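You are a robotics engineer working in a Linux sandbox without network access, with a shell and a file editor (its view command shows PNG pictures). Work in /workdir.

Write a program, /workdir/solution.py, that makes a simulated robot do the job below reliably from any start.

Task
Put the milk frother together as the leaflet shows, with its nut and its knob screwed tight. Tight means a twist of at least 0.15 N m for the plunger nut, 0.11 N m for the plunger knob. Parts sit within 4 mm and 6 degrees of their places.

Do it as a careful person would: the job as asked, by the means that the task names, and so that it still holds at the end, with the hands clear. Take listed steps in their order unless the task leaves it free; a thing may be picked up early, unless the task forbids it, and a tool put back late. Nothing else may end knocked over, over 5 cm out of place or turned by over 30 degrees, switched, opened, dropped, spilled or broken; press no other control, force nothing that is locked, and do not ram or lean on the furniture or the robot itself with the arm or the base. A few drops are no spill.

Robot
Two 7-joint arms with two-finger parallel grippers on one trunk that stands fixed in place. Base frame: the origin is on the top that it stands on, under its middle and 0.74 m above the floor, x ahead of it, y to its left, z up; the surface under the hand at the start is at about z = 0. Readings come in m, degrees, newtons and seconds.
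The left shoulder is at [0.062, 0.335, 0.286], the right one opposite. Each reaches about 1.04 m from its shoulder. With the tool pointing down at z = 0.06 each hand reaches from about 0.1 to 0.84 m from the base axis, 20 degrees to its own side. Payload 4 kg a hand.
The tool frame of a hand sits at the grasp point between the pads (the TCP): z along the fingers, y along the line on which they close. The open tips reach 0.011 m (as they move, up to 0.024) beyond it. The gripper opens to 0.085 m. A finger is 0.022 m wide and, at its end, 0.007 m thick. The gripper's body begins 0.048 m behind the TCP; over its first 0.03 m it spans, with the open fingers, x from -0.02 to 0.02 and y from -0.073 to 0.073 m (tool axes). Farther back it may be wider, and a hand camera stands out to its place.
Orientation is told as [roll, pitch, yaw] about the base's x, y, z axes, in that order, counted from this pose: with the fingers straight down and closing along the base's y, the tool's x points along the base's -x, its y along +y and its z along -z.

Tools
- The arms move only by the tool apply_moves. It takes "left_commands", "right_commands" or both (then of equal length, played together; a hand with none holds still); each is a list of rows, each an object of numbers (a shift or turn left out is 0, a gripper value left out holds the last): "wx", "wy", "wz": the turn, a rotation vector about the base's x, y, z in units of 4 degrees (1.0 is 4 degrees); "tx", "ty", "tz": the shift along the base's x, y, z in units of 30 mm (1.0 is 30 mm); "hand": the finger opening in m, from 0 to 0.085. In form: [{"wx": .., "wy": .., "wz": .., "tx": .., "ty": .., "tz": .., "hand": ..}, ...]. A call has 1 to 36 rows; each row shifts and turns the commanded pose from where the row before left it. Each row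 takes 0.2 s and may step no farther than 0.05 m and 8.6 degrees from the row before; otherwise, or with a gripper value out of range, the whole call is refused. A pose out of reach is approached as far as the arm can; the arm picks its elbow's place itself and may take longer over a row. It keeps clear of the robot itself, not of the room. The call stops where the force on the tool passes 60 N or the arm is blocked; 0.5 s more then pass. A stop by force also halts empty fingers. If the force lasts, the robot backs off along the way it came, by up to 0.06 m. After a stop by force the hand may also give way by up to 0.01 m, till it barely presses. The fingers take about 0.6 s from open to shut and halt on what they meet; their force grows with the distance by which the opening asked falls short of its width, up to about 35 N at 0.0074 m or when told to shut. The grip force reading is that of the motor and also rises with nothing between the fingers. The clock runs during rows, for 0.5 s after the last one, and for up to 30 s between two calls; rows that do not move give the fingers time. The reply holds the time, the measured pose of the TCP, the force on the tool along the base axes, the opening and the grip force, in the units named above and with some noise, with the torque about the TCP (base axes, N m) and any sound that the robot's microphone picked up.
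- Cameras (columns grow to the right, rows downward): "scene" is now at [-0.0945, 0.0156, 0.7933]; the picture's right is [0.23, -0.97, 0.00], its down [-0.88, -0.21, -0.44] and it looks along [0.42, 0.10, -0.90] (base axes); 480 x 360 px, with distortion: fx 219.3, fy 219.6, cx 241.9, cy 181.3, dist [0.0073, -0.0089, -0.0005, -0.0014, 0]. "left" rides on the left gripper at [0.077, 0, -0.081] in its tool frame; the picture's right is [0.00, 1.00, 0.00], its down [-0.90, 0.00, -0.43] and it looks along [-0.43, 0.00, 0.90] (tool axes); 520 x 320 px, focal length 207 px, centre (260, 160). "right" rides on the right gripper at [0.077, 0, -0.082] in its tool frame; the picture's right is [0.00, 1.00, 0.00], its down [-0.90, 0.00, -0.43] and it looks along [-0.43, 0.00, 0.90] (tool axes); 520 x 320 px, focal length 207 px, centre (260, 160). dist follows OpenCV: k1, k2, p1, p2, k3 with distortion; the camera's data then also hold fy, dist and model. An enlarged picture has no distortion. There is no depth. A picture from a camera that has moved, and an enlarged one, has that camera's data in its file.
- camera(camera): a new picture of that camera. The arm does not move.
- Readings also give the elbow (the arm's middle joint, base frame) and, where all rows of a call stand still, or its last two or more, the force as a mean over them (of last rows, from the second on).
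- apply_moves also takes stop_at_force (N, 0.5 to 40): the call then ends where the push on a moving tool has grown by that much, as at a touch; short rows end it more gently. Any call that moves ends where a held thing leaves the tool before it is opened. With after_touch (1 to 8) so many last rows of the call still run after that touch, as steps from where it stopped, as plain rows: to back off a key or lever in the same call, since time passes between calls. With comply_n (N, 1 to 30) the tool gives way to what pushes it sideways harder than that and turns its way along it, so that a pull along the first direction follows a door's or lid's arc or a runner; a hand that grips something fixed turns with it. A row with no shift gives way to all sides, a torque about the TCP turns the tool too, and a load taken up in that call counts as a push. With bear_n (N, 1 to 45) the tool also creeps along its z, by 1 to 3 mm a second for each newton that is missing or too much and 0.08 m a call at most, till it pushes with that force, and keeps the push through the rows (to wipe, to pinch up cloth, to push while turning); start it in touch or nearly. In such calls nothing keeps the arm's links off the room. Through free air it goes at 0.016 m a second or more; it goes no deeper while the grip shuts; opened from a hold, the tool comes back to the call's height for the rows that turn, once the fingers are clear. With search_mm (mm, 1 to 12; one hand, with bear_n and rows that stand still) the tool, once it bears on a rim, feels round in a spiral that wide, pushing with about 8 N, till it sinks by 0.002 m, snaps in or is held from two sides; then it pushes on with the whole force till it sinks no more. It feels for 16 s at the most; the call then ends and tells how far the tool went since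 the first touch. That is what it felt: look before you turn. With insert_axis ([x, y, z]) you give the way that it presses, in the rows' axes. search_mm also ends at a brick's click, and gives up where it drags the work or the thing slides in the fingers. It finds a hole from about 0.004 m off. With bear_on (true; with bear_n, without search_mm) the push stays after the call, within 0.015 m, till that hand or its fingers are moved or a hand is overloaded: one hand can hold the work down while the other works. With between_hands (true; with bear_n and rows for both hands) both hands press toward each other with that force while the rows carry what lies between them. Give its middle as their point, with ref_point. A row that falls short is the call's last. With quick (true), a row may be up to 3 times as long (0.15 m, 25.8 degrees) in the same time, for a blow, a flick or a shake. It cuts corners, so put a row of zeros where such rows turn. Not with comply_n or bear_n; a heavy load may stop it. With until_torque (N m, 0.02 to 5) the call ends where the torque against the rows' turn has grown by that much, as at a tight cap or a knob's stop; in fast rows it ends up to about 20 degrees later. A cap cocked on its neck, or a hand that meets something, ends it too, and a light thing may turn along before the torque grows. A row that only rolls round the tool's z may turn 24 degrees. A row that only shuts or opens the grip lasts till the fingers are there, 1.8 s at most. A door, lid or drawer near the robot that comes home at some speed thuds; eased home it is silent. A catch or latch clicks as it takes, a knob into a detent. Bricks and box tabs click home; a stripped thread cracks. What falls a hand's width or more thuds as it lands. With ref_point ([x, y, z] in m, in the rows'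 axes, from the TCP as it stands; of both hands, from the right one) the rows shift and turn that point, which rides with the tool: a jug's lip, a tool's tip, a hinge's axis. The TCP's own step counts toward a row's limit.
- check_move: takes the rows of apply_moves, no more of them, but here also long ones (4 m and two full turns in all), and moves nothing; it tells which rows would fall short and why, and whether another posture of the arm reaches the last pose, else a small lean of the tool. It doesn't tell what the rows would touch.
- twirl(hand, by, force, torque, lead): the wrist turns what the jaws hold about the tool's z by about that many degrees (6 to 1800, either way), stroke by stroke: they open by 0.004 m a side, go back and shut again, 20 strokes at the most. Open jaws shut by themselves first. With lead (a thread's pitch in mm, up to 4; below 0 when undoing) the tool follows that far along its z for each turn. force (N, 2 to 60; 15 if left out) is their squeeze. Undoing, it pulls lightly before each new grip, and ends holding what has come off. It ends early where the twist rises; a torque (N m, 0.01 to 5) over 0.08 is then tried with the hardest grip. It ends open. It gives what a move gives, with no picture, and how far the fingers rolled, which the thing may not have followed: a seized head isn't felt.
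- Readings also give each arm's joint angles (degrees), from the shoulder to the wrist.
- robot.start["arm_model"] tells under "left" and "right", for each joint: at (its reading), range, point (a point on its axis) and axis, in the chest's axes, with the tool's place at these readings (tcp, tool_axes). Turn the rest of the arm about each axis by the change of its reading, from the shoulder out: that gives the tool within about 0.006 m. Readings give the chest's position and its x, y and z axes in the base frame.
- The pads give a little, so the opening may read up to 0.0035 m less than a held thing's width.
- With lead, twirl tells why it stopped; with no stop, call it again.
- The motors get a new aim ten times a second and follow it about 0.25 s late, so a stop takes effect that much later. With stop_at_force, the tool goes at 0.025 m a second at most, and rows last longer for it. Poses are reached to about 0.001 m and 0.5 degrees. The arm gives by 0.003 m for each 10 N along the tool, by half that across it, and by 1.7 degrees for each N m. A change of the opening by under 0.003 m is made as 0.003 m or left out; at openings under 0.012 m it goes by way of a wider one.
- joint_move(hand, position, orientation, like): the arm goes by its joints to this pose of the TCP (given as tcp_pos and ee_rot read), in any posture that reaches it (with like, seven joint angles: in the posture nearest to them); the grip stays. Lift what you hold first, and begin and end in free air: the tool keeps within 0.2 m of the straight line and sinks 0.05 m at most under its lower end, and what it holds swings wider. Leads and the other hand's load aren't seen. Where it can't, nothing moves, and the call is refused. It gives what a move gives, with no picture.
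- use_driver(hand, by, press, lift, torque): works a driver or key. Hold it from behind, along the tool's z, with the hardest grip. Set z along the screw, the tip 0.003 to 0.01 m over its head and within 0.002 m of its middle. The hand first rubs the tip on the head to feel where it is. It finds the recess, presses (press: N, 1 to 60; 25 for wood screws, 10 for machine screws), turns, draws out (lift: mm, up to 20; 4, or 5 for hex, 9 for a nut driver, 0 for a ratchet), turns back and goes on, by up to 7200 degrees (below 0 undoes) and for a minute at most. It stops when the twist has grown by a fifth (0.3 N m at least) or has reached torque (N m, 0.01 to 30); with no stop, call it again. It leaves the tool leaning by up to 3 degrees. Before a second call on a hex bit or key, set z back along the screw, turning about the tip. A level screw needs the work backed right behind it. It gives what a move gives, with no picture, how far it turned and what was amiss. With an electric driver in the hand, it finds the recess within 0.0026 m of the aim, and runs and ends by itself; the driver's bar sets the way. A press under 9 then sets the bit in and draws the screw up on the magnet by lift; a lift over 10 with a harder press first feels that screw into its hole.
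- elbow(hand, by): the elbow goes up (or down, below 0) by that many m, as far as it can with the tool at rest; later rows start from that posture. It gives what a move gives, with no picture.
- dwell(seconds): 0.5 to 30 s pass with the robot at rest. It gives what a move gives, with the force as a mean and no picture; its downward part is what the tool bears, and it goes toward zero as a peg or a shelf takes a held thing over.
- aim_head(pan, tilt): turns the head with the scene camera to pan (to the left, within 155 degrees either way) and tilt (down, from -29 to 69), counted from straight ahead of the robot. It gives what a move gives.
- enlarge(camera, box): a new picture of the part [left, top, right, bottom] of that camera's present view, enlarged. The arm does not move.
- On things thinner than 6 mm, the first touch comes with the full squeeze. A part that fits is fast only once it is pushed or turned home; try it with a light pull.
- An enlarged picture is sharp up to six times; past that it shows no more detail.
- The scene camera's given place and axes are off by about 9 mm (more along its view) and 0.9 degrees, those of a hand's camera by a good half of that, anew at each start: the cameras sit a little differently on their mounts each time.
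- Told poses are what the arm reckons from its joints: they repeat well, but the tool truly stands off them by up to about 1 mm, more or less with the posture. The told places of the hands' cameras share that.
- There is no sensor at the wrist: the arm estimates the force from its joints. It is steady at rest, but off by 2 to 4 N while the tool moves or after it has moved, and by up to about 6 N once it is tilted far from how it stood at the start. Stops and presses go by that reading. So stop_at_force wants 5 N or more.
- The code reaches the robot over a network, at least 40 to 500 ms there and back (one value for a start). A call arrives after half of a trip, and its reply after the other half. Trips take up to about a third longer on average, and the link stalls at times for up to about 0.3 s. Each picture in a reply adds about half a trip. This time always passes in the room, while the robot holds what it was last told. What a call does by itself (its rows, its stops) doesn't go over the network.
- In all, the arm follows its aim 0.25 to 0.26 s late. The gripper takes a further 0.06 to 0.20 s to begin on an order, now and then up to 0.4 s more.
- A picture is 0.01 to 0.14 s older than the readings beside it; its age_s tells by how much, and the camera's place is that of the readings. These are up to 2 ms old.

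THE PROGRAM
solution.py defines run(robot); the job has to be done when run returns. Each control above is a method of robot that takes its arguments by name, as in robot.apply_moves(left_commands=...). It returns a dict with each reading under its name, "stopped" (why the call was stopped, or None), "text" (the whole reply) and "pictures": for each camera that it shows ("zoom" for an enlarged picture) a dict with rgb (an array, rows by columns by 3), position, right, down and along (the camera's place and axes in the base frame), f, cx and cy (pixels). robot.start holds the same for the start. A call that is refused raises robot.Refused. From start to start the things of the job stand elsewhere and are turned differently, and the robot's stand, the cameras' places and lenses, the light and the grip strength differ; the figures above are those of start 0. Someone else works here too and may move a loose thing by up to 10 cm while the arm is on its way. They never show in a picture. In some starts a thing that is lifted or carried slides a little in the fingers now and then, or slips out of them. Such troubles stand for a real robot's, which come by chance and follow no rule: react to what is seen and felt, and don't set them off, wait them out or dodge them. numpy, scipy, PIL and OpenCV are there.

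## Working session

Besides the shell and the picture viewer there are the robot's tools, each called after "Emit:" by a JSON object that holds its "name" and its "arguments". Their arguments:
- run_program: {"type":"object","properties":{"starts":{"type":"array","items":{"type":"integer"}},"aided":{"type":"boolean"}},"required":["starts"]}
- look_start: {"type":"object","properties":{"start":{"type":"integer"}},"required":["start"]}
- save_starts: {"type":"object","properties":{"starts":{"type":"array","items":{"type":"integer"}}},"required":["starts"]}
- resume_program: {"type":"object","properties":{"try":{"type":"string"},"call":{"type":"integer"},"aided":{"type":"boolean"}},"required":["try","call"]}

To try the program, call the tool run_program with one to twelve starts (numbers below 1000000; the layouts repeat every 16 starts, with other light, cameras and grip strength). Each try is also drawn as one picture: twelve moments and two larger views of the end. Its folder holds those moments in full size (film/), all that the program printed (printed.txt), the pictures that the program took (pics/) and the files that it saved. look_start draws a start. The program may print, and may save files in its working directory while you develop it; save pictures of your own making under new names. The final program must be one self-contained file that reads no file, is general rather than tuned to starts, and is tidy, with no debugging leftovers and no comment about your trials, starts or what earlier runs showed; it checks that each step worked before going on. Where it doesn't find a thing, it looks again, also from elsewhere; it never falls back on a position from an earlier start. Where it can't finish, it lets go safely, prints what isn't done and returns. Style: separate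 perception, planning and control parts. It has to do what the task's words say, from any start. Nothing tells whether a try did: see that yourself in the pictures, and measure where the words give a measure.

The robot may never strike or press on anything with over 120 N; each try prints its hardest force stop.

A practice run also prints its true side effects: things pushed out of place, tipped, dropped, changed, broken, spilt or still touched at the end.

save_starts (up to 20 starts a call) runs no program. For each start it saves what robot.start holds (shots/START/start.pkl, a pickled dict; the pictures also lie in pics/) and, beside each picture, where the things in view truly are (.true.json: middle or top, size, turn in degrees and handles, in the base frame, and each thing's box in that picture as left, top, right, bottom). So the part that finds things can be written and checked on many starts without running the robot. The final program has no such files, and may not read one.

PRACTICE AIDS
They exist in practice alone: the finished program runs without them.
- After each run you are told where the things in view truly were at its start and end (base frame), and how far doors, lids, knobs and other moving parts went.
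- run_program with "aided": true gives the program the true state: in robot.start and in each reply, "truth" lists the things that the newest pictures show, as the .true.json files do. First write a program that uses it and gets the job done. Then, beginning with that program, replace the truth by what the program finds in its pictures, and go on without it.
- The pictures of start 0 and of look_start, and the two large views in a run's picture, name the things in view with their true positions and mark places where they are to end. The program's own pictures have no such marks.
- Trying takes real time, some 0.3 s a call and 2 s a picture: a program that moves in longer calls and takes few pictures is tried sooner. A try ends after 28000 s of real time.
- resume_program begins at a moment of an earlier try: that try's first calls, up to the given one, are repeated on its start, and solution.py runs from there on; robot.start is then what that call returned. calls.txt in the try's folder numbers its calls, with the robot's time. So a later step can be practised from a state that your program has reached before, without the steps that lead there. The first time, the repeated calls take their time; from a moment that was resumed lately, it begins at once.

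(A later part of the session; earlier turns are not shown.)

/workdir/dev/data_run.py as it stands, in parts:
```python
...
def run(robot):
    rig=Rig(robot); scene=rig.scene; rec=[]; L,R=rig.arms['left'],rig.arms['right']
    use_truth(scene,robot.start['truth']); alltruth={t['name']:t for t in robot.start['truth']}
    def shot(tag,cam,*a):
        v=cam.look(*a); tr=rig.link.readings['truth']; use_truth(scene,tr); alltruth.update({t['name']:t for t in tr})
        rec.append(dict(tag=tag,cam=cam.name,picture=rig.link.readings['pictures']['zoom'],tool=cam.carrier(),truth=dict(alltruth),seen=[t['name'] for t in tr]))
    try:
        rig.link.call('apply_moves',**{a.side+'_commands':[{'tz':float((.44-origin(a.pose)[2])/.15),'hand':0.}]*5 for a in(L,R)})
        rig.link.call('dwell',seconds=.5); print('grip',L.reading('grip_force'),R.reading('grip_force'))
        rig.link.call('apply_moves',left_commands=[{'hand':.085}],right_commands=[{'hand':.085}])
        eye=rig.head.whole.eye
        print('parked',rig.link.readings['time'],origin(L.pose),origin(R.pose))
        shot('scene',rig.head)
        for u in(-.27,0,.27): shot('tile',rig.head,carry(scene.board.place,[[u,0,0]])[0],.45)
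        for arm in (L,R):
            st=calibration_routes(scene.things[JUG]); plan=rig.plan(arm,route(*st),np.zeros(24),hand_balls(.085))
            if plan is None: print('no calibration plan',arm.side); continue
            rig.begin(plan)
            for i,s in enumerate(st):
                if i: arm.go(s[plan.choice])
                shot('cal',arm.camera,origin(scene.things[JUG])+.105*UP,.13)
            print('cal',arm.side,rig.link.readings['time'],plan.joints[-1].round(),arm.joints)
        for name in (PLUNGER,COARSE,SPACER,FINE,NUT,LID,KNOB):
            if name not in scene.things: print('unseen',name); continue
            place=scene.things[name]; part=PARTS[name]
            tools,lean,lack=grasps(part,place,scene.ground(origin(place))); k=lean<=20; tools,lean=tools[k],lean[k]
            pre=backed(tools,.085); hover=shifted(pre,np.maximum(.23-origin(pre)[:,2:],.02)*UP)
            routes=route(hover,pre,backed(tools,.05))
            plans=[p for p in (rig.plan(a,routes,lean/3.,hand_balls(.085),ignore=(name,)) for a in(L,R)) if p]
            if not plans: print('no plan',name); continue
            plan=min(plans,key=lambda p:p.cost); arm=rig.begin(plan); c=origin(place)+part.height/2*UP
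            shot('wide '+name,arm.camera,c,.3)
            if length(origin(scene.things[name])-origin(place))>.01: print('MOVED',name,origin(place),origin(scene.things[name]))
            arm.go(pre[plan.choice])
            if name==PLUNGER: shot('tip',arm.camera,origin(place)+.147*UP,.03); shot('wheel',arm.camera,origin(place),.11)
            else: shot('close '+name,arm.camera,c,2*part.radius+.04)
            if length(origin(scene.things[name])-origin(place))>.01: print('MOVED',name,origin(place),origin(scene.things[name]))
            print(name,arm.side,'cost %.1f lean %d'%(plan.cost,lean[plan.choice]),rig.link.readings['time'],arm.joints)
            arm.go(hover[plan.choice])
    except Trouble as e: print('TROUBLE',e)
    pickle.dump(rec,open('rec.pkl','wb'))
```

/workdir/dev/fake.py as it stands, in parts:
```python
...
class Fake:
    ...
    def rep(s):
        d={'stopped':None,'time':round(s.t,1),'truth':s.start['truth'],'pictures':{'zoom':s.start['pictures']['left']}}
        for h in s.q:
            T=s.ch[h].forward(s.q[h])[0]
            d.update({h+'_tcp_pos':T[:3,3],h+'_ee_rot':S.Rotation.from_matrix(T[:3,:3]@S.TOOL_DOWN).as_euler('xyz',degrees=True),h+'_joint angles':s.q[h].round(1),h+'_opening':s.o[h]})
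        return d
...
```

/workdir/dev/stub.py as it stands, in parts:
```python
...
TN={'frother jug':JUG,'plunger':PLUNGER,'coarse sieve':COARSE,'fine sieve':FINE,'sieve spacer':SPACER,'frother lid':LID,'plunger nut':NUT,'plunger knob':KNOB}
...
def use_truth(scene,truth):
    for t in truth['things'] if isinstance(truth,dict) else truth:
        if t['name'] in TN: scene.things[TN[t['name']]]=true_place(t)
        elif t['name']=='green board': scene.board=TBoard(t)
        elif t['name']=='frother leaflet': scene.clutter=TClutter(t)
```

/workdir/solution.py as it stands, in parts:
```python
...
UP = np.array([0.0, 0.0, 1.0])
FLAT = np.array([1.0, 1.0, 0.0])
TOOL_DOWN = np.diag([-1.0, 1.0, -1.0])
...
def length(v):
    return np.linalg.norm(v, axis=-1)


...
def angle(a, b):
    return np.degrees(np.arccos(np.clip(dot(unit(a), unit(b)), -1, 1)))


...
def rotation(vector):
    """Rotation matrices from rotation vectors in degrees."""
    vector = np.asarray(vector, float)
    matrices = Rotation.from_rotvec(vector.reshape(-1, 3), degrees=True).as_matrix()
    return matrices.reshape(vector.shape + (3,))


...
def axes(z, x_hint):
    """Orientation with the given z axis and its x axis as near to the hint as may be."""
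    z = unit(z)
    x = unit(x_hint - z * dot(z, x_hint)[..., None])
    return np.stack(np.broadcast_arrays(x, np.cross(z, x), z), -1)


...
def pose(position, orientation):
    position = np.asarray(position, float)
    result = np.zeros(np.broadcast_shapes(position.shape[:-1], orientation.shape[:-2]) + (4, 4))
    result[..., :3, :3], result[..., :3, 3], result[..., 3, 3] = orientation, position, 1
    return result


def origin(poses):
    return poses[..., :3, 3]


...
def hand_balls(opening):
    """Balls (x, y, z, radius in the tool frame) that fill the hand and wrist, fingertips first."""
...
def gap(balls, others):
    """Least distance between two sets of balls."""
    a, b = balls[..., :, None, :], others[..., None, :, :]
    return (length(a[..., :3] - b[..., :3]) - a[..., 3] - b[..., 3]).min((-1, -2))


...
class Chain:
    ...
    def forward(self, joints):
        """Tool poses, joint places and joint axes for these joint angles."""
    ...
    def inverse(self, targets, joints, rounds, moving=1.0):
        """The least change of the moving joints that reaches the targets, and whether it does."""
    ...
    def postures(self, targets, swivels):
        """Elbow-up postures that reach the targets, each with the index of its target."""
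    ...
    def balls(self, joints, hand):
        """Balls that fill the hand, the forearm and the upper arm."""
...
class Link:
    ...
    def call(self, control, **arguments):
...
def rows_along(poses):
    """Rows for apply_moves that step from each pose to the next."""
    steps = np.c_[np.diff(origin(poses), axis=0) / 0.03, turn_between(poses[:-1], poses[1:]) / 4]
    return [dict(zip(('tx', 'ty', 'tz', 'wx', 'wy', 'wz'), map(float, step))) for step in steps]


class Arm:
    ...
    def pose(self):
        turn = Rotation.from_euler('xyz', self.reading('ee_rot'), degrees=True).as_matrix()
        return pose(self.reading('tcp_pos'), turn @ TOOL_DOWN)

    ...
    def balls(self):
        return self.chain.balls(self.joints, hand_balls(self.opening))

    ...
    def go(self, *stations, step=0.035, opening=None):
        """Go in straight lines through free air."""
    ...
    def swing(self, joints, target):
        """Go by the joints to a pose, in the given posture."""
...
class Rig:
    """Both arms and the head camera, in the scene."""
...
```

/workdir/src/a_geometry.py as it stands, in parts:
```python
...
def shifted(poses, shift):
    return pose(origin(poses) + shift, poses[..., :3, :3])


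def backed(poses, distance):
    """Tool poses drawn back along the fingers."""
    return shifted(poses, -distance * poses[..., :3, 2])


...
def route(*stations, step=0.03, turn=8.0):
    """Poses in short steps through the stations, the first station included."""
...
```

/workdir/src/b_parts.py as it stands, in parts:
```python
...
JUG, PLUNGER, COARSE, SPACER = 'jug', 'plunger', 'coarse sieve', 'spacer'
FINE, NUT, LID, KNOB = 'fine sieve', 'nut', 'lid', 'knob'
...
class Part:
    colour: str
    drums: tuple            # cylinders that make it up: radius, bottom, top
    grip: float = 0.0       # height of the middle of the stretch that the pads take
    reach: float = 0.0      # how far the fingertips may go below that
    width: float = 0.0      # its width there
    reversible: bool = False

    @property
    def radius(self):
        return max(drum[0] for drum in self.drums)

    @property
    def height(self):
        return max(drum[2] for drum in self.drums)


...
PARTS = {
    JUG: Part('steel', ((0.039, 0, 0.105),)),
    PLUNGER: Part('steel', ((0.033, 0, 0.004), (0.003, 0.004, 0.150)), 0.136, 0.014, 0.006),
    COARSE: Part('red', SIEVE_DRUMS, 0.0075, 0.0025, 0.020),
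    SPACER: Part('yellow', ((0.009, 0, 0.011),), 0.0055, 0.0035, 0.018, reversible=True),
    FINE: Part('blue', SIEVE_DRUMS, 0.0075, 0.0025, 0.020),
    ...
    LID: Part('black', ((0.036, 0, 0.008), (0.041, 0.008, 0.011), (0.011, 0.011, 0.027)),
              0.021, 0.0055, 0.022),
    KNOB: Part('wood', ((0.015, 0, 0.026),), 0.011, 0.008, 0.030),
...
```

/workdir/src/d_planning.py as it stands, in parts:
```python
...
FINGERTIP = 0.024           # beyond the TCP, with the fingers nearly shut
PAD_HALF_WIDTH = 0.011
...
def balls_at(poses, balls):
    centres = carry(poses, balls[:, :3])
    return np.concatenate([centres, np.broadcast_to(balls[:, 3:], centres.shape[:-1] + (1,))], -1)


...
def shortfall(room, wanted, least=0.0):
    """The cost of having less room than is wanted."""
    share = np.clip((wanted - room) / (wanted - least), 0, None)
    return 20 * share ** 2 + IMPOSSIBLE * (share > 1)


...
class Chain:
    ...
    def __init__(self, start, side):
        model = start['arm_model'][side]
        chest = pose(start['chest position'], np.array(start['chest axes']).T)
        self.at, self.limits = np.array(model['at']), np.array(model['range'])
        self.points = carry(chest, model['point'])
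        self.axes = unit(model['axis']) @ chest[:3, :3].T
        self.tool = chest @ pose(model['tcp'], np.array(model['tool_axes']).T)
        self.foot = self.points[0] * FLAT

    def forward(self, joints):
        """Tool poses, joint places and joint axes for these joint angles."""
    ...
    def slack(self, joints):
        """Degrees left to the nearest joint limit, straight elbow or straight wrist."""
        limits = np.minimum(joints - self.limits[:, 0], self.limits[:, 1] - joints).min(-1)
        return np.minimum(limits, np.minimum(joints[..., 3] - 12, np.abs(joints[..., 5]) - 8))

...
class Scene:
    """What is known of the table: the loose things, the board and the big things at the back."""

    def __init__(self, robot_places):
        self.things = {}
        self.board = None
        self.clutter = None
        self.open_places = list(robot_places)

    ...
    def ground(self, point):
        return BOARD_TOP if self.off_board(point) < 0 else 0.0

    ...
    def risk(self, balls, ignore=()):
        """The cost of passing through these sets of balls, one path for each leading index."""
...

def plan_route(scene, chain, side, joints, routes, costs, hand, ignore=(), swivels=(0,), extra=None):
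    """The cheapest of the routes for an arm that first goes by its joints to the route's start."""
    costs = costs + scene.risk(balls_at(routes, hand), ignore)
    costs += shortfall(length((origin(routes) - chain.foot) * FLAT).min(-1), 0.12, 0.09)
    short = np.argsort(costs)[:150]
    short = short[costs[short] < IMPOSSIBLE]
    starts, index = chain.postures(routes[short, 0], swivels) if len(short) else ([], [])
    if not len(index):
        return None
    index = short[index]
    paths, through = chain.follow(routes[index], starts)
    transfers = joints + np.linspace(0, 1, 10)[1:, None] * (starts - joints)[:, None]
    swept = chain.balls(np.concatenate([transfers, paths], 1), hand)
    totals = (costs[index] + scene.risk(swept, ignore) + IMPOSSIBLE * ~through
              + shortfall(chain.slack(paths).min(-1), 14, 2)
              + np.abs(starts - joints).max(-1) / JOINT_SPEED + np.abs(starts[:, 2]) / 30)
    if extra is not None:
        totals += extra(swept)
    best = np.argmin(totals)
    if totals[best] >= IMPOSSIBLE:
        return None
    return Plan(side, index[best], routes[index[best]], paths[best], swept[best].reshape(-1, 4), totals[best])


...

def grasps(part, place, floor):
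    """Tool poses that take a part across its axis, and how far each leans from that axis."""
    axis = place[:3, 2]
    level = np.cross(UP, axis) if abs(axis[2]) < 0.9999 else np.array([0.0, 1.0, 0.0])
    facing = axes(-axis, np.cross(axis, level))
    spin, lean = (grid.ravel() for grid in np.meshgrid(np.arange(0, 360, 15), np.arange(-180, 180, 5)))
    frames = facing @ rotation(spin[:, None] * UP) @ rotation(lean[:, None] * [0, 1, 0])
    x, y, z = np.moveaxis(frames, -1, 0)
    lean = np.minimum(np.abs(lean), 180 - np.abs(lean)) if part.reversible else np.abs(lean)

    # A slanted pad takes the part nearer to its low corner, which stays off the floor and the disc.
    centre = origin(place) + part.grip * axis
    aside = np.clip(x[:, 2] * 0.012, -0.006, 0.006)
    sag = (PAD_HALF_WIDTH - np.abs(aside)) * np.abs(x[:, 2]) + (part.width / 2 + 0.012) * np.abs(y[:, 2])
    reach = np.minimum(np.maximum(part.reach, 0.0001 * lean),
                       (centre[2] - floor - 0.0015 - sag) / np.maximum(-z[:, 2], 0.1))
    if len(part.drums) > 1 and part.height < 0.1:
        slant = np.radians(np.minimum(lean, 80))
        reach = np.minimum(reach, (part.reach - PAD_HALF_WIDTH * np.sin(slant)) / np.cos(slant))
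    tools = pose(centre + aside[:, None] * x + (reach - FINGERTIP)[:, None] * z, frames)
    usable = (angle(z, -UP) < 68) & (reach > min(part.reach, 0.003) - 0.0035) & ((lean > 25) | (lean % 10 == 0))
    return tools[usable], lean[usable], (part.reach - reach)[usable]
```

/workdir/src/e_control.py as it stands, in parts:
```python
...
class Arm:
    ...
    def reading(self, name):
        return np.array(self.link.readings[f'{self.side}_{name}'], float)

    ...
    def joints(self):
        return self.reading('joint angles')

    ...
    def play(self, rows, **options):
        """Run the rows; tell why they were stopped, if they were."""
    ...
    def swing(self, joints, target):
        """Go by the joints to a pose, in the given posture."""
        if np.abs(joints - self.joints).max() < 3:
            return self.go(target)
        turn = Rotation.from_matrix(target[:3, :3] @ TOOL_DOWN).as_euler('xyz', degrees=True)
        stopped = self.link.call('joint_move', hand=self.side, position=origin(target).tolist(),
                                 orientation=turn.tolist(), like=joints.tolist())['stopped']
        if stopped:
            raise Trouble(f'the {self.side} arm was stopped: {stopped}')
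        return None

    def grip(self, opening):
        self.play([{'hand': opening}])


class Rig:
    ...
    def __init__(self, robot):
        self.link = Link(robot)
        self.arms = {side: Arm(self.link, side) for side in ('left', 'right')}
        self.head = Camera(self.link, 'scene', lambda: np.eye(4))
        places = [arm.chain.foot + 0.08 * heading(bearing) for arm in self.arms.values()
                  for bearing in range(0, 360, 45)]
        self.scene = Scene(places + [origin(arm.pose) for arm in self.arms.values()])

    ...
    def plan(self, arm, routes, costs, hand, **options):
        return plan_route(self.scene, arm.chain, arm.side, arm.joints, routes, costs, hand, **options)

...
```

View /workdir/runs/021_start29/film.png

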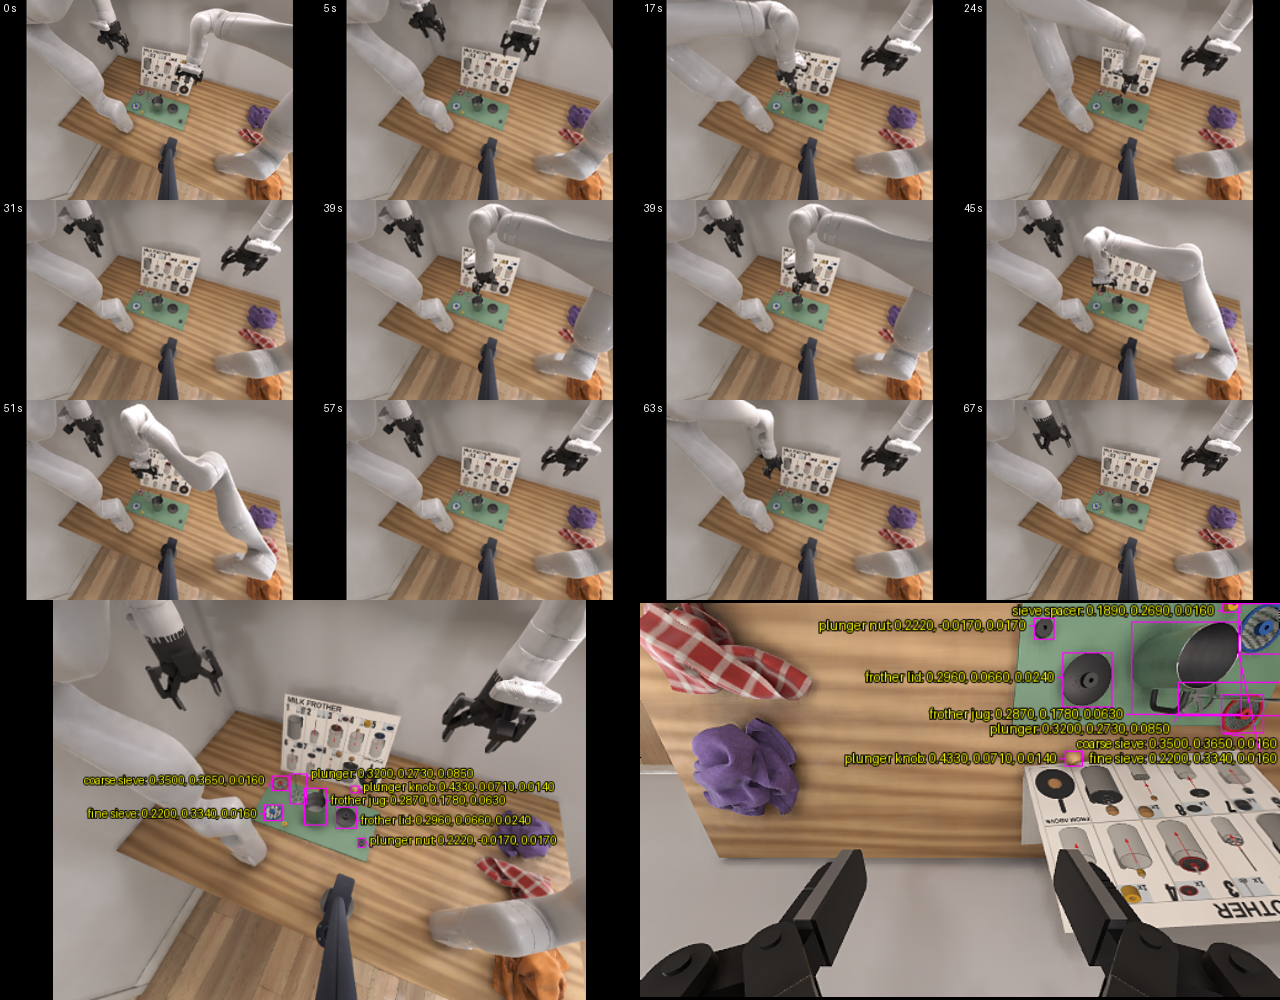

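```bash
cd /workdir; cat > /tmp/exp.py <<'E'
def run(robot):
    rig=Rig(robot); scene=rig.scene; L,R=rig.arms['left'],rig.arms['right']
    use_truth(scene,robot.start['truth'])
    def state(tag): print(tag,'t',rig.link.readings['time'],'L',L.joints,'R',R.joints,origin(R.pose),'gap %.3f'%gap(L.balls(),R.balls()))
    rig.link.call('apply_moves',**{a.side+'_commands':[{'tz':float((.44-origin(a.pose)[2])/.15)}]*5 for a in(L,R)})
    for qL in ([-40,0,0,110,0,70,0],[-40,-25,0,125,0,80,0],[-70,10,0,100,0,70,0]):
        qL=np.array(qL,float); T=L.chain.forward(qL)[0]; print('left to',origin(T))
        try: L.swing(qL,T)
        except Trouble as e: print(e); continue
        for yaw in (-60,30):
            T=pose([.33,.30,.25],rotation(yaw*UP)@TOOL_DOWN); q,_=R.chain.postures(T[None],(0,)); q=q[np.argmin(np.abs(q-R.joints).max(-1))]
            try: R.swing(q,T)
            except Trouble as e: print(e); continue
            state('at')
            for x in (.27,.24,.22,.2,.18):
                T=pose([x,.33,.25],rotation(yaw*UP)@TOOL_DOWN); q2,_=R.chain.inverse(T,R.joints,10)
                g=gap(L.balls(),R.chain.balls(q2,hand_balls(.085)))
                r=robot.check_move(right_commands=rows_along(np.array([R.pose,T])))
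                print('  x',x,'gap %.3f'%g,r['text'][:300].replace('\n',' | '))
                try:
                    turn = Rotation.from_matrix(T[:3, :3] @ TOOL_DOWN).as_euler('xyz', degrees=True)
                    rig.link.call('joint_move',hand='right',position=origin(T).tolist(),orientation=turn.tolist(),like=q2.tolist()); print('     jm ok')
                except Trouble as e: print('     ',e)
            R.go(pose([.33,.25,.25],R.pose[:3,:3]))
E
cat src/[a-e]*.py dev/stub.py /tmp/exp.py > solution.py
```

```text
(no output)
```

Emit:
{"name": "run_program", "arguments": {"starts": [29], "aided": true}}

```text
start 29: the program crashed; ended at 10 s after 2 calls; force stops 0; side effects: none; picture: runs/022_start29/film.png
truly, at the start (base frame, m): frother jug middle [0.287, 0.178, 0.063], turned -90.0 degrees; plunger middle [0.32, 0.273, 0.085], turned -90.0 degrees; coarse sieve middle [0.35, 0.365, 0.016], turned -59.0 degrees; fine sieve middle [0.22, 0.334, 0.016], turned 180.0 degrees; frother lid middle [0.296, 0.066, 0.024], turned -73.0 degrees; plunger nut middle [0.222, -0.017, 0.017], turned 88.0 degrees; plunger knob middle [0.433, 0.071, 0.014], turned 48.0 degrees; frother leaflet middle [0.532, 0.197, 0.133], turned -85.0 degrees; green board middle [0.268, 0.178, 0.005], turned -90.0 degrees
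truly, at the end (base frame, m): frother jug middle [0.287, 0.178, 0.063], turned -90.0 degrees; plunger middle [0.32, 0.273, 0.085], turned -90.0 degrees; coarse sieve middle [0.35, 0.365, 0.016], turned -59.0 degrees; fine sieve middle [0.22, 0.334, 0.016], turned 180.0 degrees; sieve spacer middle [0.189, 0.269, 0.016], turned 141.0 degrees; frother lid middle [0.296, 0.066, 0.024], turned -73.0 degrees; plunger nut middle [0.222, -0.017, 0.017], turned 88.0 degrees; plunger knob middle [0.433, 0.071, 0.014], turned 48.0 degrees; frother leaflet middle [0.532, 0.197, 0.133], turned -85.0 degrees; green board middle [0.268, 0.178, 0.005], turned -90.0 degrees
left to [0.2874 0.5187 0.2896]
Traceback (most recent call last):
  File "solution.py", line 632, in run
    T=pose([.33,.30,.25],rotation(yaw*UP)@TOOL_DOWN); q,_=R.chain.postures(T[None],(0,)); q=q[np.argmin(np.abs(q-R.joints).max(-1))]
                                                                                              ~~~~~~~~~^^^^^^^^^^^^^^^^^^^^^^^^^^^^
ValueError: attempt to get argmin of an empty sequence
```

```bash
cd /workdir; cat > /tmp/t.py <<'E'
import sys; sys.argv=['x']; exec(open('/workdir/dev/fake.py').read().split("if __name__")[0])
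from numpy import *
for k in (13,1,6,7,11):
    f=Fake(k); rig=S.Rig(f); S.use_truth(rig.scene,f.start['truth']); sc=rig.scene
    name=S.FINE; place=sc.things[name]; part=S.PARTS[name]; print(k,S.origin(place))
    tools,lean,lack=S.grasps(part,place,sc.ground(S.origin(place))); m=lean<=20; tools,lean=tools[m],lean[m]
    pre=S.backed(tools,.085); hover=S.shifted(pre,np.maximum(.23-S.origin(pre)[:,2:],.02)*S.UP)
    routes=S.route(hover,pre,tools)
    for a in rig.arms.values():
        p=rig.plan(a,routes,lean/3.,S.hand_balls(.085),ignore=(name,))
        if p: print(' ',a.side,round(p.cost,1),lean[p.choice],p.joints[0].round(),p.joints[-1].round(),S.origin(p.route[0]),p.route[0][:3,2])
        else: print(' ',a.side,None)
E
cd /tmp/w; python /tmp/t.py
```

```text
13 [0.22   0.334  0.0105]
  left None
  right 4.9 10 [ 80.  48.  -0.  48.   6.  76. 144.] [ 79.  59.   0.  60.   6.  53. 142.] [0.2081 0.3221 0.23  ] [ 0.1228  0.1228 -0.9848]
1 [0.216  0.343  0.0005]
  left None
  right 8.0 10 [72. 54.  0. 35. -9. 86. 64.] [ 73.  64.  -1.  51. -10.  60.  67.] [0.2279 0.3311 0.23  ] [-0.1228  0.1228 -0.9848]
6 [0.185  0.39   0.0105]
  left None
  right 6.0 10 [ 82.  57.  -0.  30.   4.  84. 158.] [ 82.  66.   0.  45.   4.  60. 157.] [0.1766 0.3755 0.23  ] [ 0.0868  0.1504 -0.9848]
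7 [0.151  0.26   0.0095]
  left None
  right 2.1 0 [ 81.  43.  -0.  57.  -0.  80. 159.] [ 81.  54.  -0.  71.   0.  54. 159.] [0.151 0.26  0.23 ] [ 0.  0. -1.]
11 [0.211  0.384  0.0105]
  left None
  right 6.0 10 [ 80.  56.  -0.  31.   3.  83. 160.] [ 79.  66.   0.  45.   4.  60. 159.] [0.2026 0.3695 0.23  ] [ 0.0868  0.1504 -0.9848]
```

```bash
cd /workdir; cat > /tmp/exp.py <<'E'
def run(robot):
    rig=Rig(robot); scene=rig.scene; L,R=rig.arms['left'],rig.arms['right']
    use_truth(scene,robot.start['truth'])
    def state(tag): print(tag,'t',rig.link.readings['time'],'L',L.joints,'R',R.joints,origin(R.pose),'gap %.3f'%gap(L.balls(),R.balls()))
    rig.link.call('apply_moves',**{a.side+'_commands':[{'tz':float((.44-origin(a.pose)[2])/.15)}]*5 for a in(L,R)})
    for qL in ([-40,-10,0,110,0,70,0],[-50,-30,0,115,0,80,0],[-80,15,0,85,0,80,0]):
        qL=np.array(qL,float); T=L.chain.forward(qL)[0]; print('left to',origin(T))
        try: L.swing(qL,T)
        except Trouble as e: print(e); continue
        for q0,q1 in (([80,48,0,48,6,76,144],[79,57,0,60,6,55,142]),([82,57,0,30,4,84,158],[82,64,0,45,4,62,157]),([81,43,0,57,0,80,159],[81,52,0,71,0,56,159])):
            q0=np.array(q0,float); q1=np.array(q1,float); qs=q0-[14,0,0,0,0,0,0]
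            try: R.swing(qs,R.chain.forward(qs)[0])
            except Trouble as e: print(e); continue
            T0=R.chain.forward(q0)[0]; T1=R.chain.forward(q1)[0]; print('  target',origin(T0),origin(T1),'gaps %.3f %.3f'%tuple(gap(L.balls(),R.chain.balls(q,hand_balls(.085))) for q in(q0,q1)))
            r=robot.check_move(right_commands=rows_along(route(R.pose,T0,T1))); print('     check',r['text'][:400].replace('\n',' | '))
            try: R.swing(q0,T0); print('     jm ok')
            except Trouble as e:
                print('     ',e)
                try: R.go(T0); print('     rows ok')
                except Trouble as e: print('     ',e)
            state('     ')
            R.go(R.chain.forward(qs)[0])
E
cat src/[a-e]*.py dev/stub.py /tmp/exp.py > solution.py
```

```text
(no output)
```

Emit:
{"name": "run_program", "arguments": {"starts": [29], "aided": true}}

```text
start 29: the program ran to its end; ended at 64 s after 44 calls; force stops 0; side effects: none; picture: runs/023_start29/film.png
truly, at the start (base frame, m): frother jug middle [0.287, 0.178, 0.063], turned -90.0 degrees; plunger middle [0.32, 0.273, 0.085], turned -90.0 degrees; coarse sieve middle [0.35, 0.365, 0.016], turned -59.0 degrees; fine sieve middle [0.22, 0.334, 0.016], turned 180.0 degrees; frother lid middle [0.296, 0.066, 0.024], turned -73.0 degrees; plunger nut middle [0.222, -0.017, 0.017], turned 88.0 degrees; plunger knob middle [0.433, 0.071, 0.014], turned 48.0 degrees; frother leaflet middle [0.532, 0.197, 0.133], turned -85.0 degrees; green board middle [0.268, 0.178, 0.005], turned -90.0 degrees
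truly, at the end (base frame, m): frother jug middle [0.287, 0.178, 0.063], turned -90.0 degrees; plunger middle [0.32, 0.273, 0.085], turned -90.0 degrees; coarse sieve middle [0.35, 0.365, 0.016], turned -59.0 degrees; fine sieve middle [0.22, 0.334, 0.016], turned 180.0 degrees; sieve spacer middle [0.189, 0.269, 0.016], turned 141.0 degrees; frother lid middle [0.296, 0.066, 0.024], turned -73.0 degrees; plunger nut middle [0.222, -0.017, 0.017], turned 88.0 degrees; plunger knob middle [0.433, 0.071, 0.014], turned 48.0 degrees; green board middle [0.268, 0.178, 0.005], turned -90.0 degrees; frother leaflet middle [0.532, 0.197, 0.133], turned -85.0 degrees
12 (row 7: the arm would meet the other arm; short by 0.018 m and 0.0 degrees; no clear posture reaches the last pose from here; it does with the tool turned by [7.0, 13.0, 3.0] degrees about the base axes)
      joint_move was refused: it found no way there; nothing moved
     rows ok
      t 36.2 L [-49.3 -30.    0.2 115.    0.2  80.1  -0.3] R [ 81.1  56.6  -3.4  31.1   6.9  83.2 157.1] [0.1794 0.3751 0.2269] gap 0.007
  target [0.1522 0.2594 0.2295] [0.1529 0.2634 0.0642] gaps 0.013 0.024
     check right hand would fall short: row 5 (row 5: the arm would meet the other arm; short by 0.025 m and 2.0 degrees; no clear posture reaches the last pose from here; it does with the tool turned by [-8.0, 29.0, 0.0] degrees about the base axes)
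      joint_move was refused: it found no way there; nothing moved
      the right arm did not get there: None
      t 41.8 L [-49.3 -30.    0.2 115.    0.2  80.1  -0.3] R [ 76.   42.9  -5.7  57.6   3.9  79.6 156.6] [0.1766 0.253  0.2294] gap 0.036
left to [0.1344 0.7418 0.3282]
  target [0.206  0.3231 0.2297] [0.2141 0.3294 0.067 ] gaps 0.015 0.031
     check right hand would fall short: row 8, 9, 10, 11, 12 (row 8: the arm would meet the other arm; short by 0.012 m and 0.0 degrees; another posture of the arm reaches the last pose)
     jm ok
      t 49.8 L [-73.6   7.    1.1  94.1   4.3  71.6  -0.8] R [ 79.6  48.1  -1.2  47.8   7.1  76.2 143.5] [0.2061 0.3232 0.23  ] gap 0.015
  target [0.1798 0.3754 0.2265] [0.1786 0.3845 0.0629] gaps -0.014 -0.005
     check right hand would fall short: row 7, 8, 9, 10, 11, 12 (row 7: the arm would meet the other arm; short by 0.019 m and 0.0 degrees; no clear posture reaches the last pose from here; it does with the tool turned by [7.0, 13.0, 3.0] degrees about the base axes)
     jm ok
      t 55.0 L [-73.6   7.    1.1  94.1   4.3  71.6  -0.8] R [ 81.7  56.8  -1.1  30.4   4.9  83.7 157.7] [0.1799 0.375  0.2271] gap -0.013
  target [0.1522 0.2594 0.2295] [0.1529 0.2634 0.0642] gaps 0.016 0.022
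     check right hand would fall short: row 5 (row 5: the arm would meet the other arm; short by 0.025 m and 2.0 degrees; no clear posture reaches the last pose from here; it does with the tool turned by [-8.0, 29.0, 0.0] degrees about the base axes)
      joint_move was refused: it found no way there; nothing moved
      the right arm did not get there: None
      t 62.0 L [-73.5   7.    1.1  94.1   4.3  71.6  -0.8] R [ 75.7  43.   -6.4  57.5   4.6  79.8 156.3] [0.1775 0.2526 0.2294] gap 0.035
```

```bash
cd /workdir; cat runs/023*/printed.txt
```

```text
left to [0.2835 0.5154 0.3408]
  target [0.206  0.3231 0.2297] [0.2141 0.3294 0.067 ] gaps 0.017 0.035
     check right hand would fall short: row 8, 9, 10, 11, 12 (row 8: the arm would meet the other arm; short by 0.011 m and 0.0 degrees; another posture of the arm reaches the last pose)
     jm ok
      t 14.1 L [-38.3  -9.9   1.4 109.9   0.2  70.2  -0.5] R [ 79.7  48.   -0.9  48.2   6.9  75.9 143.3] [0.2057 0.3231 0.2287] gap 0.016
  target [0.1798 0.3754 0.2265] [0.1786 0.3845 0.0629] gaps -0.007 0.001
     check right hand would fall short: row 7, 8, 9, 10, 11, 12 (row 7: the arm would meet the other arm; short by 0.017 m and 0.0 degrees; no clear posture reaches the last pose from here; it does with the tool turned by [7.0, 13.0, 3.0] degrees about the base axes)
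     jm ok
      t 19.0 L [-38.3  -9.9   1.4 109.9   0.2  70.2  -0.5] R [ 82.   57.   -0.3  30.    4.4  84.  157.7] [0.1795 0.3753 0.2267] gap -0.008
  target [0.1522 0.2594 0.2295] [0.1529 0.2634 0.0642] gaps 0.015 0.022
     check right hand would fall short: row 5 (row 5: the arm would meet the other arm; short by 0.025 m and 2.0 degrees; no clear posture reaches the last pose from here; it does with the tool turned by [-8.0, 29.0, 0.0] degrees about the base axes)
      joint_move was refused: it found no way there; nothing moved
      the right arm did not get there: None
      t 24.5 L [-38.3  -9.9   1.4 109.9   0.2  70.2  -0.5] R [ 76.   43.1  -6.   57.2   4.3  80.1 156.1] [0.176  0.2527 0.229 ] gap 0.035
left to [0.1788 0.4691 0.3787]
  target [0.206  0.3231 0.2297] [0.2141 0.3294 0.067 ] gaps 0.024 0.046
     check right hand would fall short: row 8, 9, 10, 11, 12 (row 8: the arm would meet the other arm; short by 0.014 m and 0.0 degrees; another posture of the arm reaches the last pose)
     jm ok
      t 30.9 L [-49.4 -30.    0.2 115.    0.2  80.1  -0.3] R [ 79.2  48.1  -2.1  47.8   7.7  76.2 142.9] [0.2056 0.323  0.2297] gap 0.024
  target [0.1798 0.3754 0.2265] [0.1786 0.3845 0.0629] gaps 0.007 0.011
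     check right hand would fall short: row 7, 8, 9, 10, 11, 12 (row 7: the arm would meet the other arm; short by 0.018 m and 0.0 degrees; no clear posture reaches the last pose from here; it does with the tool turned by [7.0, 13.0, 3.0] degrees about the base axes)
      joint_move was refused: it found no way there; nothing moved
     rows ok
      t 36.2 L [-49.3 -30.    0.2 115.    0.2  80.1  -0.3] R [ 81.1  56.6  -3.4  31.1   6.9  83.2 157.1] [0.1794 0.3751 0.2269] gap 0.007
  target [0.1522 0.2594 0.2295] [0.1529 0.2634 0.0642] gaps 0.013 0.024
     check right hand would fall short: row 5 (row 5: the arm would meet the other arm; short by 0.025 m and 2.0 degrees; no clear posture reaches the last pose from here; it does with the tool turned by [-8.0, 29.0, 0.0] degrees about the base axes)
      joint_move was refused: it found no way there; nothing moved
      the right arm did not get there: None
      t 41.8 L [-49.3 -30.    0.2 115.    0.2  80.1  -0.3] R [ 76.   42.9  -5.7  57.6   3.9  79.6 156.6] [0.1766 0.253  0.2294] gap 0.036
left to [0.1344 0.7418 0.3282]
  target [0.206  0.3231 0.2297] [0.2141 0.3294 0.067 ] gaps 0.015 0.031
     check right hand would fall short: row 8, 9, 10, 11, 12 (row 8: the arm would meet the other arm; short by 0.012 m and 0.0 degrees; another posture of the arm reaches the last pose)
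     jm ok
      t 49.8 L [-73.6   7.    1.1  94.1   4.3  71.6  -0.8] R [ 79.6  48.1  -1.2  47.8   7.1  76.2 143.5] [0.2061 0.3232 0.23  ] gap 0.015
  target [0.1798 0.3754 0.2265] [0.1786 0.3845 0.0629] gaps -0.014 -0.005
     check right hand would fall short: row 7, 8, 9, 10, 11, 12 (row 7: the arm would meet the other arm; short by 0.019 m and 0.0 degrees; no clear posture reaches the last pose from here; it does with the tool turned by [7.0, 13.0, 3.0] degrees about the base axes)
     jm ok
      t 55.0 L [-73.6   7.    1.1  94.1   4.3  71.6  -0.8] R [ 81.7  56.8  -1.1  30.4   4.9  83.7 157.7] [0.1799 0.375  0.2271] gap -0.013
  target [0.1522 0.2594 0.2295] [0.1529 0.2634 0.0642] gaps 0.016 0.022
     check right hand would fall short: row 5 (row 5: the arm would meet the other arm; short by 0.025 m and 2.0 degrees; no clear posture reaches the last pose from here; it does with the tool turned by [-8.0, 29.0, 0.0] degrees about the base axes)
      joint_move was refused: it found no way there; nothing moved
      the right arm did not get there: None
      t 62.0 L [-73.5   7.    1.1  94.1   4.3  71.6  -0.8] R [ 75.7  43.   -6.4  57.5   4.6  79.8 156.3] [0.1775 0.2526 0.2294] gap 0.035
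```

```bash
cd /workdir; python - <<'E'
import re
p='src/d_planning.py'; s=open(p).read()
a=s.index('def grasps(')
s=s[:a]+'''def grasps(part, place, floor):
    """Tool poses that take a part across its axis, how far each leans from it, and how shallow it is."""
    axis = place[:3, 2]
    level = np.cross(UP, axis) if abs(axis[2]) < 0.9999 else np.array([0.0, 1.0, 0.0])
    facing = axes(-axis, np.cross(axis, level))
    spin, lean = (grid.ravel() for grid in np.meshgrid(np.arange(0, 360, 15), np.arange(-180, 180, 5)))
    frames = facing @ rotation(spin[:, None] * UP) @ rotation(lean[:, None] * [0, 1, 0])
    x, y, z = np.moveaxis(frames, -1, 0)
    lean = np.minimum(np.abs(lean), 180 - np.abs(lean)) if part.reversible else np.abs(lean)

    # A slanted pad takes the part nearer to its low corner, which stays off the floor or the disc.
    centre = origin(place) + part.grip * axis
    normal, depth = (axis, part.grip - part.disc) if part.disc else (UP, centre[2] - floor - 0.0005)
    aside = np.clip(0.012 * (x @ normal), -0.006, 0.006)
    sag = (PAD_HALF_WIDTH - np.abs(aside)) * np.abs(x @ normal) + (part.width / 2 + 0.012) * np.abs(y @ normal)
    reach = np.minimum(np.maximum(part.reach, 0.0001 * lean),
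                       (depth - 0.001 - sag) / np.maximum(-z @ normal, 0.1))
    tools = pose(centre + aside[:, None] * x + (reach - FINGERTIP)[:, None] * z, frames)
    usable = (angle(z, -UP) < 68) & (reach > -0.0006) & ((lean > 15) | (lean % 10 == 0))
    if part.disc:
        usable &= lean <= 35
    return tools[usable], lean[usable], np.maximum(part.reach - reach, 0)[usable]
'''
s=s.replace('''        self.foot = self.points[0] * FLAT
''','''        self.foot = self.points[0] * FLAT
        self.column = np.array([(*self.foot[:2], z, 0.055) for z in np.linspace(0.03, self.points[1, 2], 7)])
''')
s=s.replace('''def plan_route(scene, chain, side, joints, routes, costs, hand, ignore=(), swivels=(0,), extra=None):
    """The cheapest of the routes for an arm that first goes by its joints to the route's start."""
    costs = costs + scene.risk(balls_at(routes, hand), ignore)
    costs += shortfall(length((origin(routes) - chain.foot) * FLAT).min(-1), 0.12, 0.09)
''','''def plan_route(scene, chain, side, joints, routes, costs, hand, ignore=(), swivels=(0,), extra=None):
    """The cheapest of the routes for an arm that first goes by its joints to the route's start."""
    balls = balls_at(routes, hand)
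    columns = dict(scene.columns)
    own, other = columns.pop(side), columns.popitem()[1]
    costs = costs + scene.risk(balls, ignore) + shortfall(gap(balls, own).min(-1), 0.06, 0.025)
    costs += shortfall(gap(balls, other).min(-1), 0.09, 0.04)
''')
s=s.replace('''              + shortfall(chain.slack(paths).min(-1), 14, 2)
''','''              + shortfall(gap(swept, other).min(-1), 0.07, 0.04) + shortfall(chain.slack(paths).min(-1), 14, 2)
''')
s=s.replace('''    def __init__(self, robot_places):
        self.things = {}
''','''    def __init__(self, columns, robot_places):
        self.columns = columns
        self.things = {}
''')
open(p,'w').write(s)
p='src/e_control.py'; s=open(p).read()
s=s.replace('''        self.scene = Scene(places + [origin(arm.pose) for arm in self.arms.values()])''','''        places += [ball[:3] for arm in self.arms.values() for ball in arm.balls()]
        self.scene = Scene({side: arm.chain.column for side, arm in self.arms.items()}, places)''')
s=s.replace('''        stopped = self.link.call('joint_move', hand=self.side, position=origin(target).tolist(),
                                 orientation=turn.tolist(), like=joints.tolist())['stopped']
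''','''        try:
            stopped = self.link.call('joint_move', hand=self.side, position=origin(target).tolist(),
                                     orientation=turn.tolist(), like=joints.tolist())['stopped']
        except Trouble:
            if joints[5] * self.joints[5] < 0:
                raise
            print('REFUSED', self.side, self.joints, joints)
            return self.go(*self.chain.forward(np.linspace(self.joints, joints, 12)[1:-1])[0], target)
''')
open(p,'w').write(s)
p='src/b_parts.py'; s=open(p).read()
s=s.replace("    reversible: bool = False\n","    disc: float = 0.0       # top of the disc that the fingertips stay above\n    reversible: bool = False\n")
s=s.replace("0.0075, 0.0025, 0.020)","0.0075, 0.0025, 0.020, 0.004)").replace("0.021, 0.0055, 0.022)","0.021, 0.0055, 0.022, 0.0145)")
open(p,'w').write(s)
p='dev/data_run.py'; s=open(p).read()
s=s.replace("k=lean<=20;","k=lean<=35;").replace("routes=route(hover,pre,backed(tools,.05))","routes=route(hover,pre,tools)").replace("rig.plan(a,routes,lean/3.,hand_balls(.085),ignore=(name,))","rig.plan(a,routes,lean/3.,hand_balls(part.width+.02),ignore=(name,))")
s=s.replace("arm.go(pre[plan.choice])\n","arm.go(pre[plan.choice],opening=part.width+.02)\n")
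s=s.replace("""            arm.go(hover[plan.choice])
""","""            tn=[k for k,v in TN.items() if v==name][0]
            if alltruth[tn]['tilt']<3 and length(origin(scene.things[name])-origin(place))<.002:
                T=tools[plan.choice]; arm.go(backed(T,.015)); st=arm.play(rows_along(route(arm.pose,T,step=.005)),stop_at_force=8); arm.grip(0.)
                rig.link.call('dwell',seconds=.5); print('   held',st,arm.opening,arm.reading('grip_force'))
                if name!=PLUNGER:
                    arm.go(shifted(T,.03*UP)); shot('held '+name,arm.camera,c+.03*UP,2*part.radius+.02); arm.go(shifted(T,.001*UP),step=.01)
                if name in(PLUNGER,KNOB):
                    f0=arm.upthrust; fs=[]
                    for i in range(7): arm.play([{'tz':-.002/.03},{},{}]); fs.append(round(arm.upthrust-f0,1))
                    print('   slip',fs)
                arm.grip(part.width+.02); arm.go(pre[plan.choice])
            arm.go(hover[plan.choice])
""")
s=s.replace("print('grip',","print('grip',").replace("for arm in (L,R):\n            st=","for arm in (L,R):\n            st=")
open(p,'w').write(s)
E
sed -i "s/h+'_opening':s.o\[h\]}/h+'_opening':s.o[h],h+'_grip_force':0,h+'_wrist_force':[0,0,0],h+'_torque':[0,0,0]}/" dev/fake.py
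cat src/[a-e]*.py dev/stub.py dev/data_run.py > solution.py; cd /tmp/w; python /workdir/dev/fake.py 1 6 7 11 13 0 10 2>&1 | grep -v -e held -e slip
```

```text
=== start 1
grip 0.0 0.0
parked 2.8 [0.4049 0.2191 0.4399] [ 0.4351 -0.1488  0.4404]
cal left 16.7 [ 83.   6.  16. 107.  -2.  67. -87.] [ 83.1   6.5  15.9 107.   -1.9  66.8 -86.5]
cal right 40.4 [ 45.  21. -28.  90.  10.  71. 156.] [ 44.9  21.  -27.6  90.3  10.1  71.2 155.7]
plunger right cost 1.6 lean 0 44.2 [ 65.   28.8  -0.   80.6   0.   70.6 130. ]
coarse sieve right cost 1.0 lean 0 66.6 [ 68.7  46.   -0.1  71.3   0.1  62.7 141.2]
spacer left cost 2.4 lean 0 86.9 [ 44.4  28.5   0.  109.8  -0.   41.7 -89.4]
fine sieve left cost 15.4 lean 30 106.1 [ -2.2  30.1   0.1 121.6   1.3  58.4   1.4]
nut left cost 4.7 lean 0 124.6 [ 78.   31.7  -0.  100.9  -0.   47.4 -78. ]
lid left cost 1.8 lean 0 151.6 [ 66.8  45.6  -0.1  70.2   0.   64.2 -96.8]
knob left cost 7.7 lean 10 157.8 [ 71.   47.5  -0.6  72.  -10.9  59.  -95.9]
cpu 10.277358531951904
=== start 6
grip 0.0 0.0
parked 2.8 [0.4079 0.5297 0.4399] [0.3742 0.0352 0.4399]
cal left 27.9 [  29.   -3.  -17.  117.   -1.   66. -111.] [  29.3   -3.2  -17.2  116.8   -1.    66.3 -111.1]
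cal right 51.0 [ 53.  44. -38.  56.  25.  87. 162.] [ 52.8  43.7 -37.9  56.1  25.1  87.1 161.6]
plunger right cost 2.2 lean 0 55.4 [ 66.5  54.6  -0.1  31.6   0.1  93.8 128.4]
coarse sieve left cost 5.2 lean 10 81.6 [  -2.6   22.2    0.4  119.2    7.2   47.2 -152.3]
unseen spacer
fine sieve left cost 20.2 lean 35 103.9 [-38.1  31.9   0.  120.3  -4.5  62.6  -3.6]
nut right cost 2.0 lean 0 119.6 [ 61.7  24.9   0.  113.9  -0.   41.2 118.3]
lid right cost 0.7 lean 0 134.0 [ 55.4  30.5  -0.  100.    0.   49.5 124.6]
knob right cost 4.8 lean 10 148.9 [ 51.   21.1  -0.6 125.6  -8.6  41.7 150.4]
cpu 8.297407388687134
=== start 7
grip 0.0 0.0
parked 2.8 [0.4369 0.3228 0.4397] [ 0.3763 -0.0071  0.4405]
cal left 22.0 [ 88.   8.  19. 105.  -3.  67. -88.] [ 88.4   8.4  19.  104.9  -3.   67.2 -88.5]
cal right 44.1 [ 48.  17. -23.  95.   7.  70. 158.] [ 47.7  17.2 -22.8  94.6   7.   69.6 157.9]
plunger right cost 1.3 lean 0 47.7 [ 65.   28.8  -0.   80.5   0.   70.7 145. ]
coarse sieve right cost 1.0 lean 0 71.9 [ 68.7  46.   -0.1  71.2   0.   62.7 141.3]
spacer right cost 10.8 lean 20 87.8 [ 65.1  39.7  -1.2  90.  -23.2  55.7 113.1]
fine sieve left cost 25.8 lean 35 109.9 [ 22.1  30.3  -0.  124.9  -4.7  59.7  -3.5]
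nut left cost 6.2 lean 10 123.0 [69.4 36.8 -0.1 92.1 -1.8 61.  -8.5]
lid left cost 0.8 lean 0 138.6 [69.4 41.3 -0.  78.8  0.  59.9 -9.4]
knob left cost 8.0 lean 0 159.4 [  81.4   37.1   -0.    90.     0.    52.9 -111.4]
cpu 11.535470008850098
=== start 11
grip 0.0 0.0
parked 2.8 [0.3475 0.5225 0.4405] [0.3752 0.0056 0.4396]
cal left 28.0 [  25.   -4.  -16.  117.   -1.   66. -106.] [  25.4   -3.6  -16.2  117.1   -1.1   66.3 -106.2]
cal right 50.8 [ 54.  47. -37.  50.  26.  90. 163.] [ 54.3  46.8 -37.   49.5  26.   90.  163.5]
plunger left cost 2.4 lean 0 58.7 [   1.2   -1.8   -0.   121.5    0.    60.2 -106.2]
coarse sieve left cost 6.0 lean 10 80.4 [  -5.9   18.     0.7  126.7   11.4   42.1 -137.4]
spacer left cost 2.7 lean 0 95.4 [ -12.9   21.7    0.   122.8   -0.    35.5 -152.1]
fine sieve left cost 18.5 lean 30 117.6 [-34.2  28.3  -0.1 121.9  -6.2  59.4  -6.3]
nut right cost 2.7 lean 0 134.1 [ 60.9  23.6   0.  117.5  -0.   38.9 104.2]
lid right cost 1.0 lean 0 139.5 [54.4 31.5 -0.  98.1  0.  50.4 95.6]
knob right cost 0.8 lean 0 154.0 [ 68.7  28.2  -0.  107.5  -0.   44.2  96.4]
cpu 9.09293794631958
=== start 13
grip 0.0 0.0
parked 2.8 [0.4597 0.5327 0.4406] [0.3695 0.0707 0.4405]
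cal left 24.5 [  28.    1.  -11.  112.    0.   66. -164.] [  27.9    1.4  -10.8  112.5    0.3   66.1 -163.8]
cal right 47.2 [ 53.  45. -37.  53.  26.  89. 163.] [ 52.8  45.4 -37.5  52.6  25.7  88.7 163.4]
plunger right cost 2.2 lean 0 51.6 [ 66.6  54.6  -0.1  31.6   0.1  93.8 128.4]
coarse sieve left cost 5.7 lean 10 78.2 [   4.9   19.4    0.7  124.3   11.9   42.6 -133.4]
spacer left cost 36.9 lean 35 98.5 [-20.2  28.7  -0.5 130.8 -17.3  54.1 -10.9]
fine sieve left cost 10.8 lean 30 112.8 [-17.8  28.1  -0.1 122.5  -7.1  59.1  -7.1]
nut right cost 2.1 lean 0 128.7 [ 62.5  21.8   0.  119.6  -0.   38.6  72.6]
lid right cost 1.1 lean 0 143.4 [59.1 31.4 -0.  98.3  0.  50.3 90.9]
knob right cost 7.9 lean 0 159.5 [ 46.9  42.6  -0.   80.7   0.   56.6 133. ]
cpu 8.164386987686157
=== start 0
grip 0.0 0.0
parked 2.8 [0.4183 0.4321 0.4402] [0.371  0.0643 0.4399]
cal left 26.8 [  22.    4.   -6.  110.    0.   66. -152.] [  21.7    3.6   -5.6  110.1    0.4   66.3 -152.5]
cal right 48.5 [ 54.  53. -33.  35.  26.  96. 128.] [ 53.5  52.8 -33.2  35.4  26.   96.2 127.9]
plunger left cost 2.4 lean 0 56.9 [   6.4    6.4   -0.   112.8    0.    60.8 -111.4]
coarse sieve left cost 0.9 lean 0 77.9 [   2.1   28.4   -0.   106.4    0.    45.1 -122.1]
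spacer left cost 2.2 lean 0 93.1 [   9.3   34.7   -0.    96.9    0.    48.4 -144.3]
fine sieve left cost 1.5 lean 0 99.1 [ -15.5   20.7    0.   120.6   -0.    38.7 -149.5]
nut right cost 12.3 lean 20 115.5 [ 40.1  45.3  -1.5  79.4 -23.2  53.7  92.4]
lid right cost 2.0 lean 0 121.9 [ 71.4  23.6  -0.  112.6   0.   43.8  63.6]
knob right cost 7.8 lean 0 141.7 [ 87.2  26.5   0.  113.6  -0.   40.  -42.2]
cpu 7.122127294540405
=== start 10
grip 0.0 0.0
parked 2.8 [0.3733 0.4893 0.4398] [0.3712 0.062  0.44  ]
cal left 25.9 [  37.    7.    4.  106.   -1.   67. -158.] [  37.3    7.1    4.5  106.1   -0.6   66.8 -157.7]
cal right 48.8 [ 49.  48. -36.  47.  26.  91. 156.] [ 48.9  48.1 -36.2  46.6  26.1  91.3 155.6]
plunger left cost 2.8 lean 0 57.3 [  12.3   12.3   -0.   105.5    0.    62.2 -147.3]
coarse sieve left cost 1.3 lean 0 78.1 [   2.1   28.5   -0.   106.4    0.    45.2 -152.1]
spacer left cost 1.2 lean 0 93.1 [  -9.    40.1   -0.    86.3    0.    53.6 -156.1]
fine sieve left cost 1.9 lean 0 108.8 [  -9.5   21.5    0.   119.1   -0.    39.3 -125.5]
nut right cost 11.4 lean 0 132.8 [ 87.3  26.8   0.  113.   -0.   40.2 -42.3]
lid right cost 1.0 lean 0 147.4 [ 70.8  21.6   0.  116.9   0.   41.5 -40.8]
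knob right cost 1.0 lean 0 152.8 [ 81.2  32.4  -0.   99.5   0.   48.2 -36.2]
cpu 9.74302887916565
```

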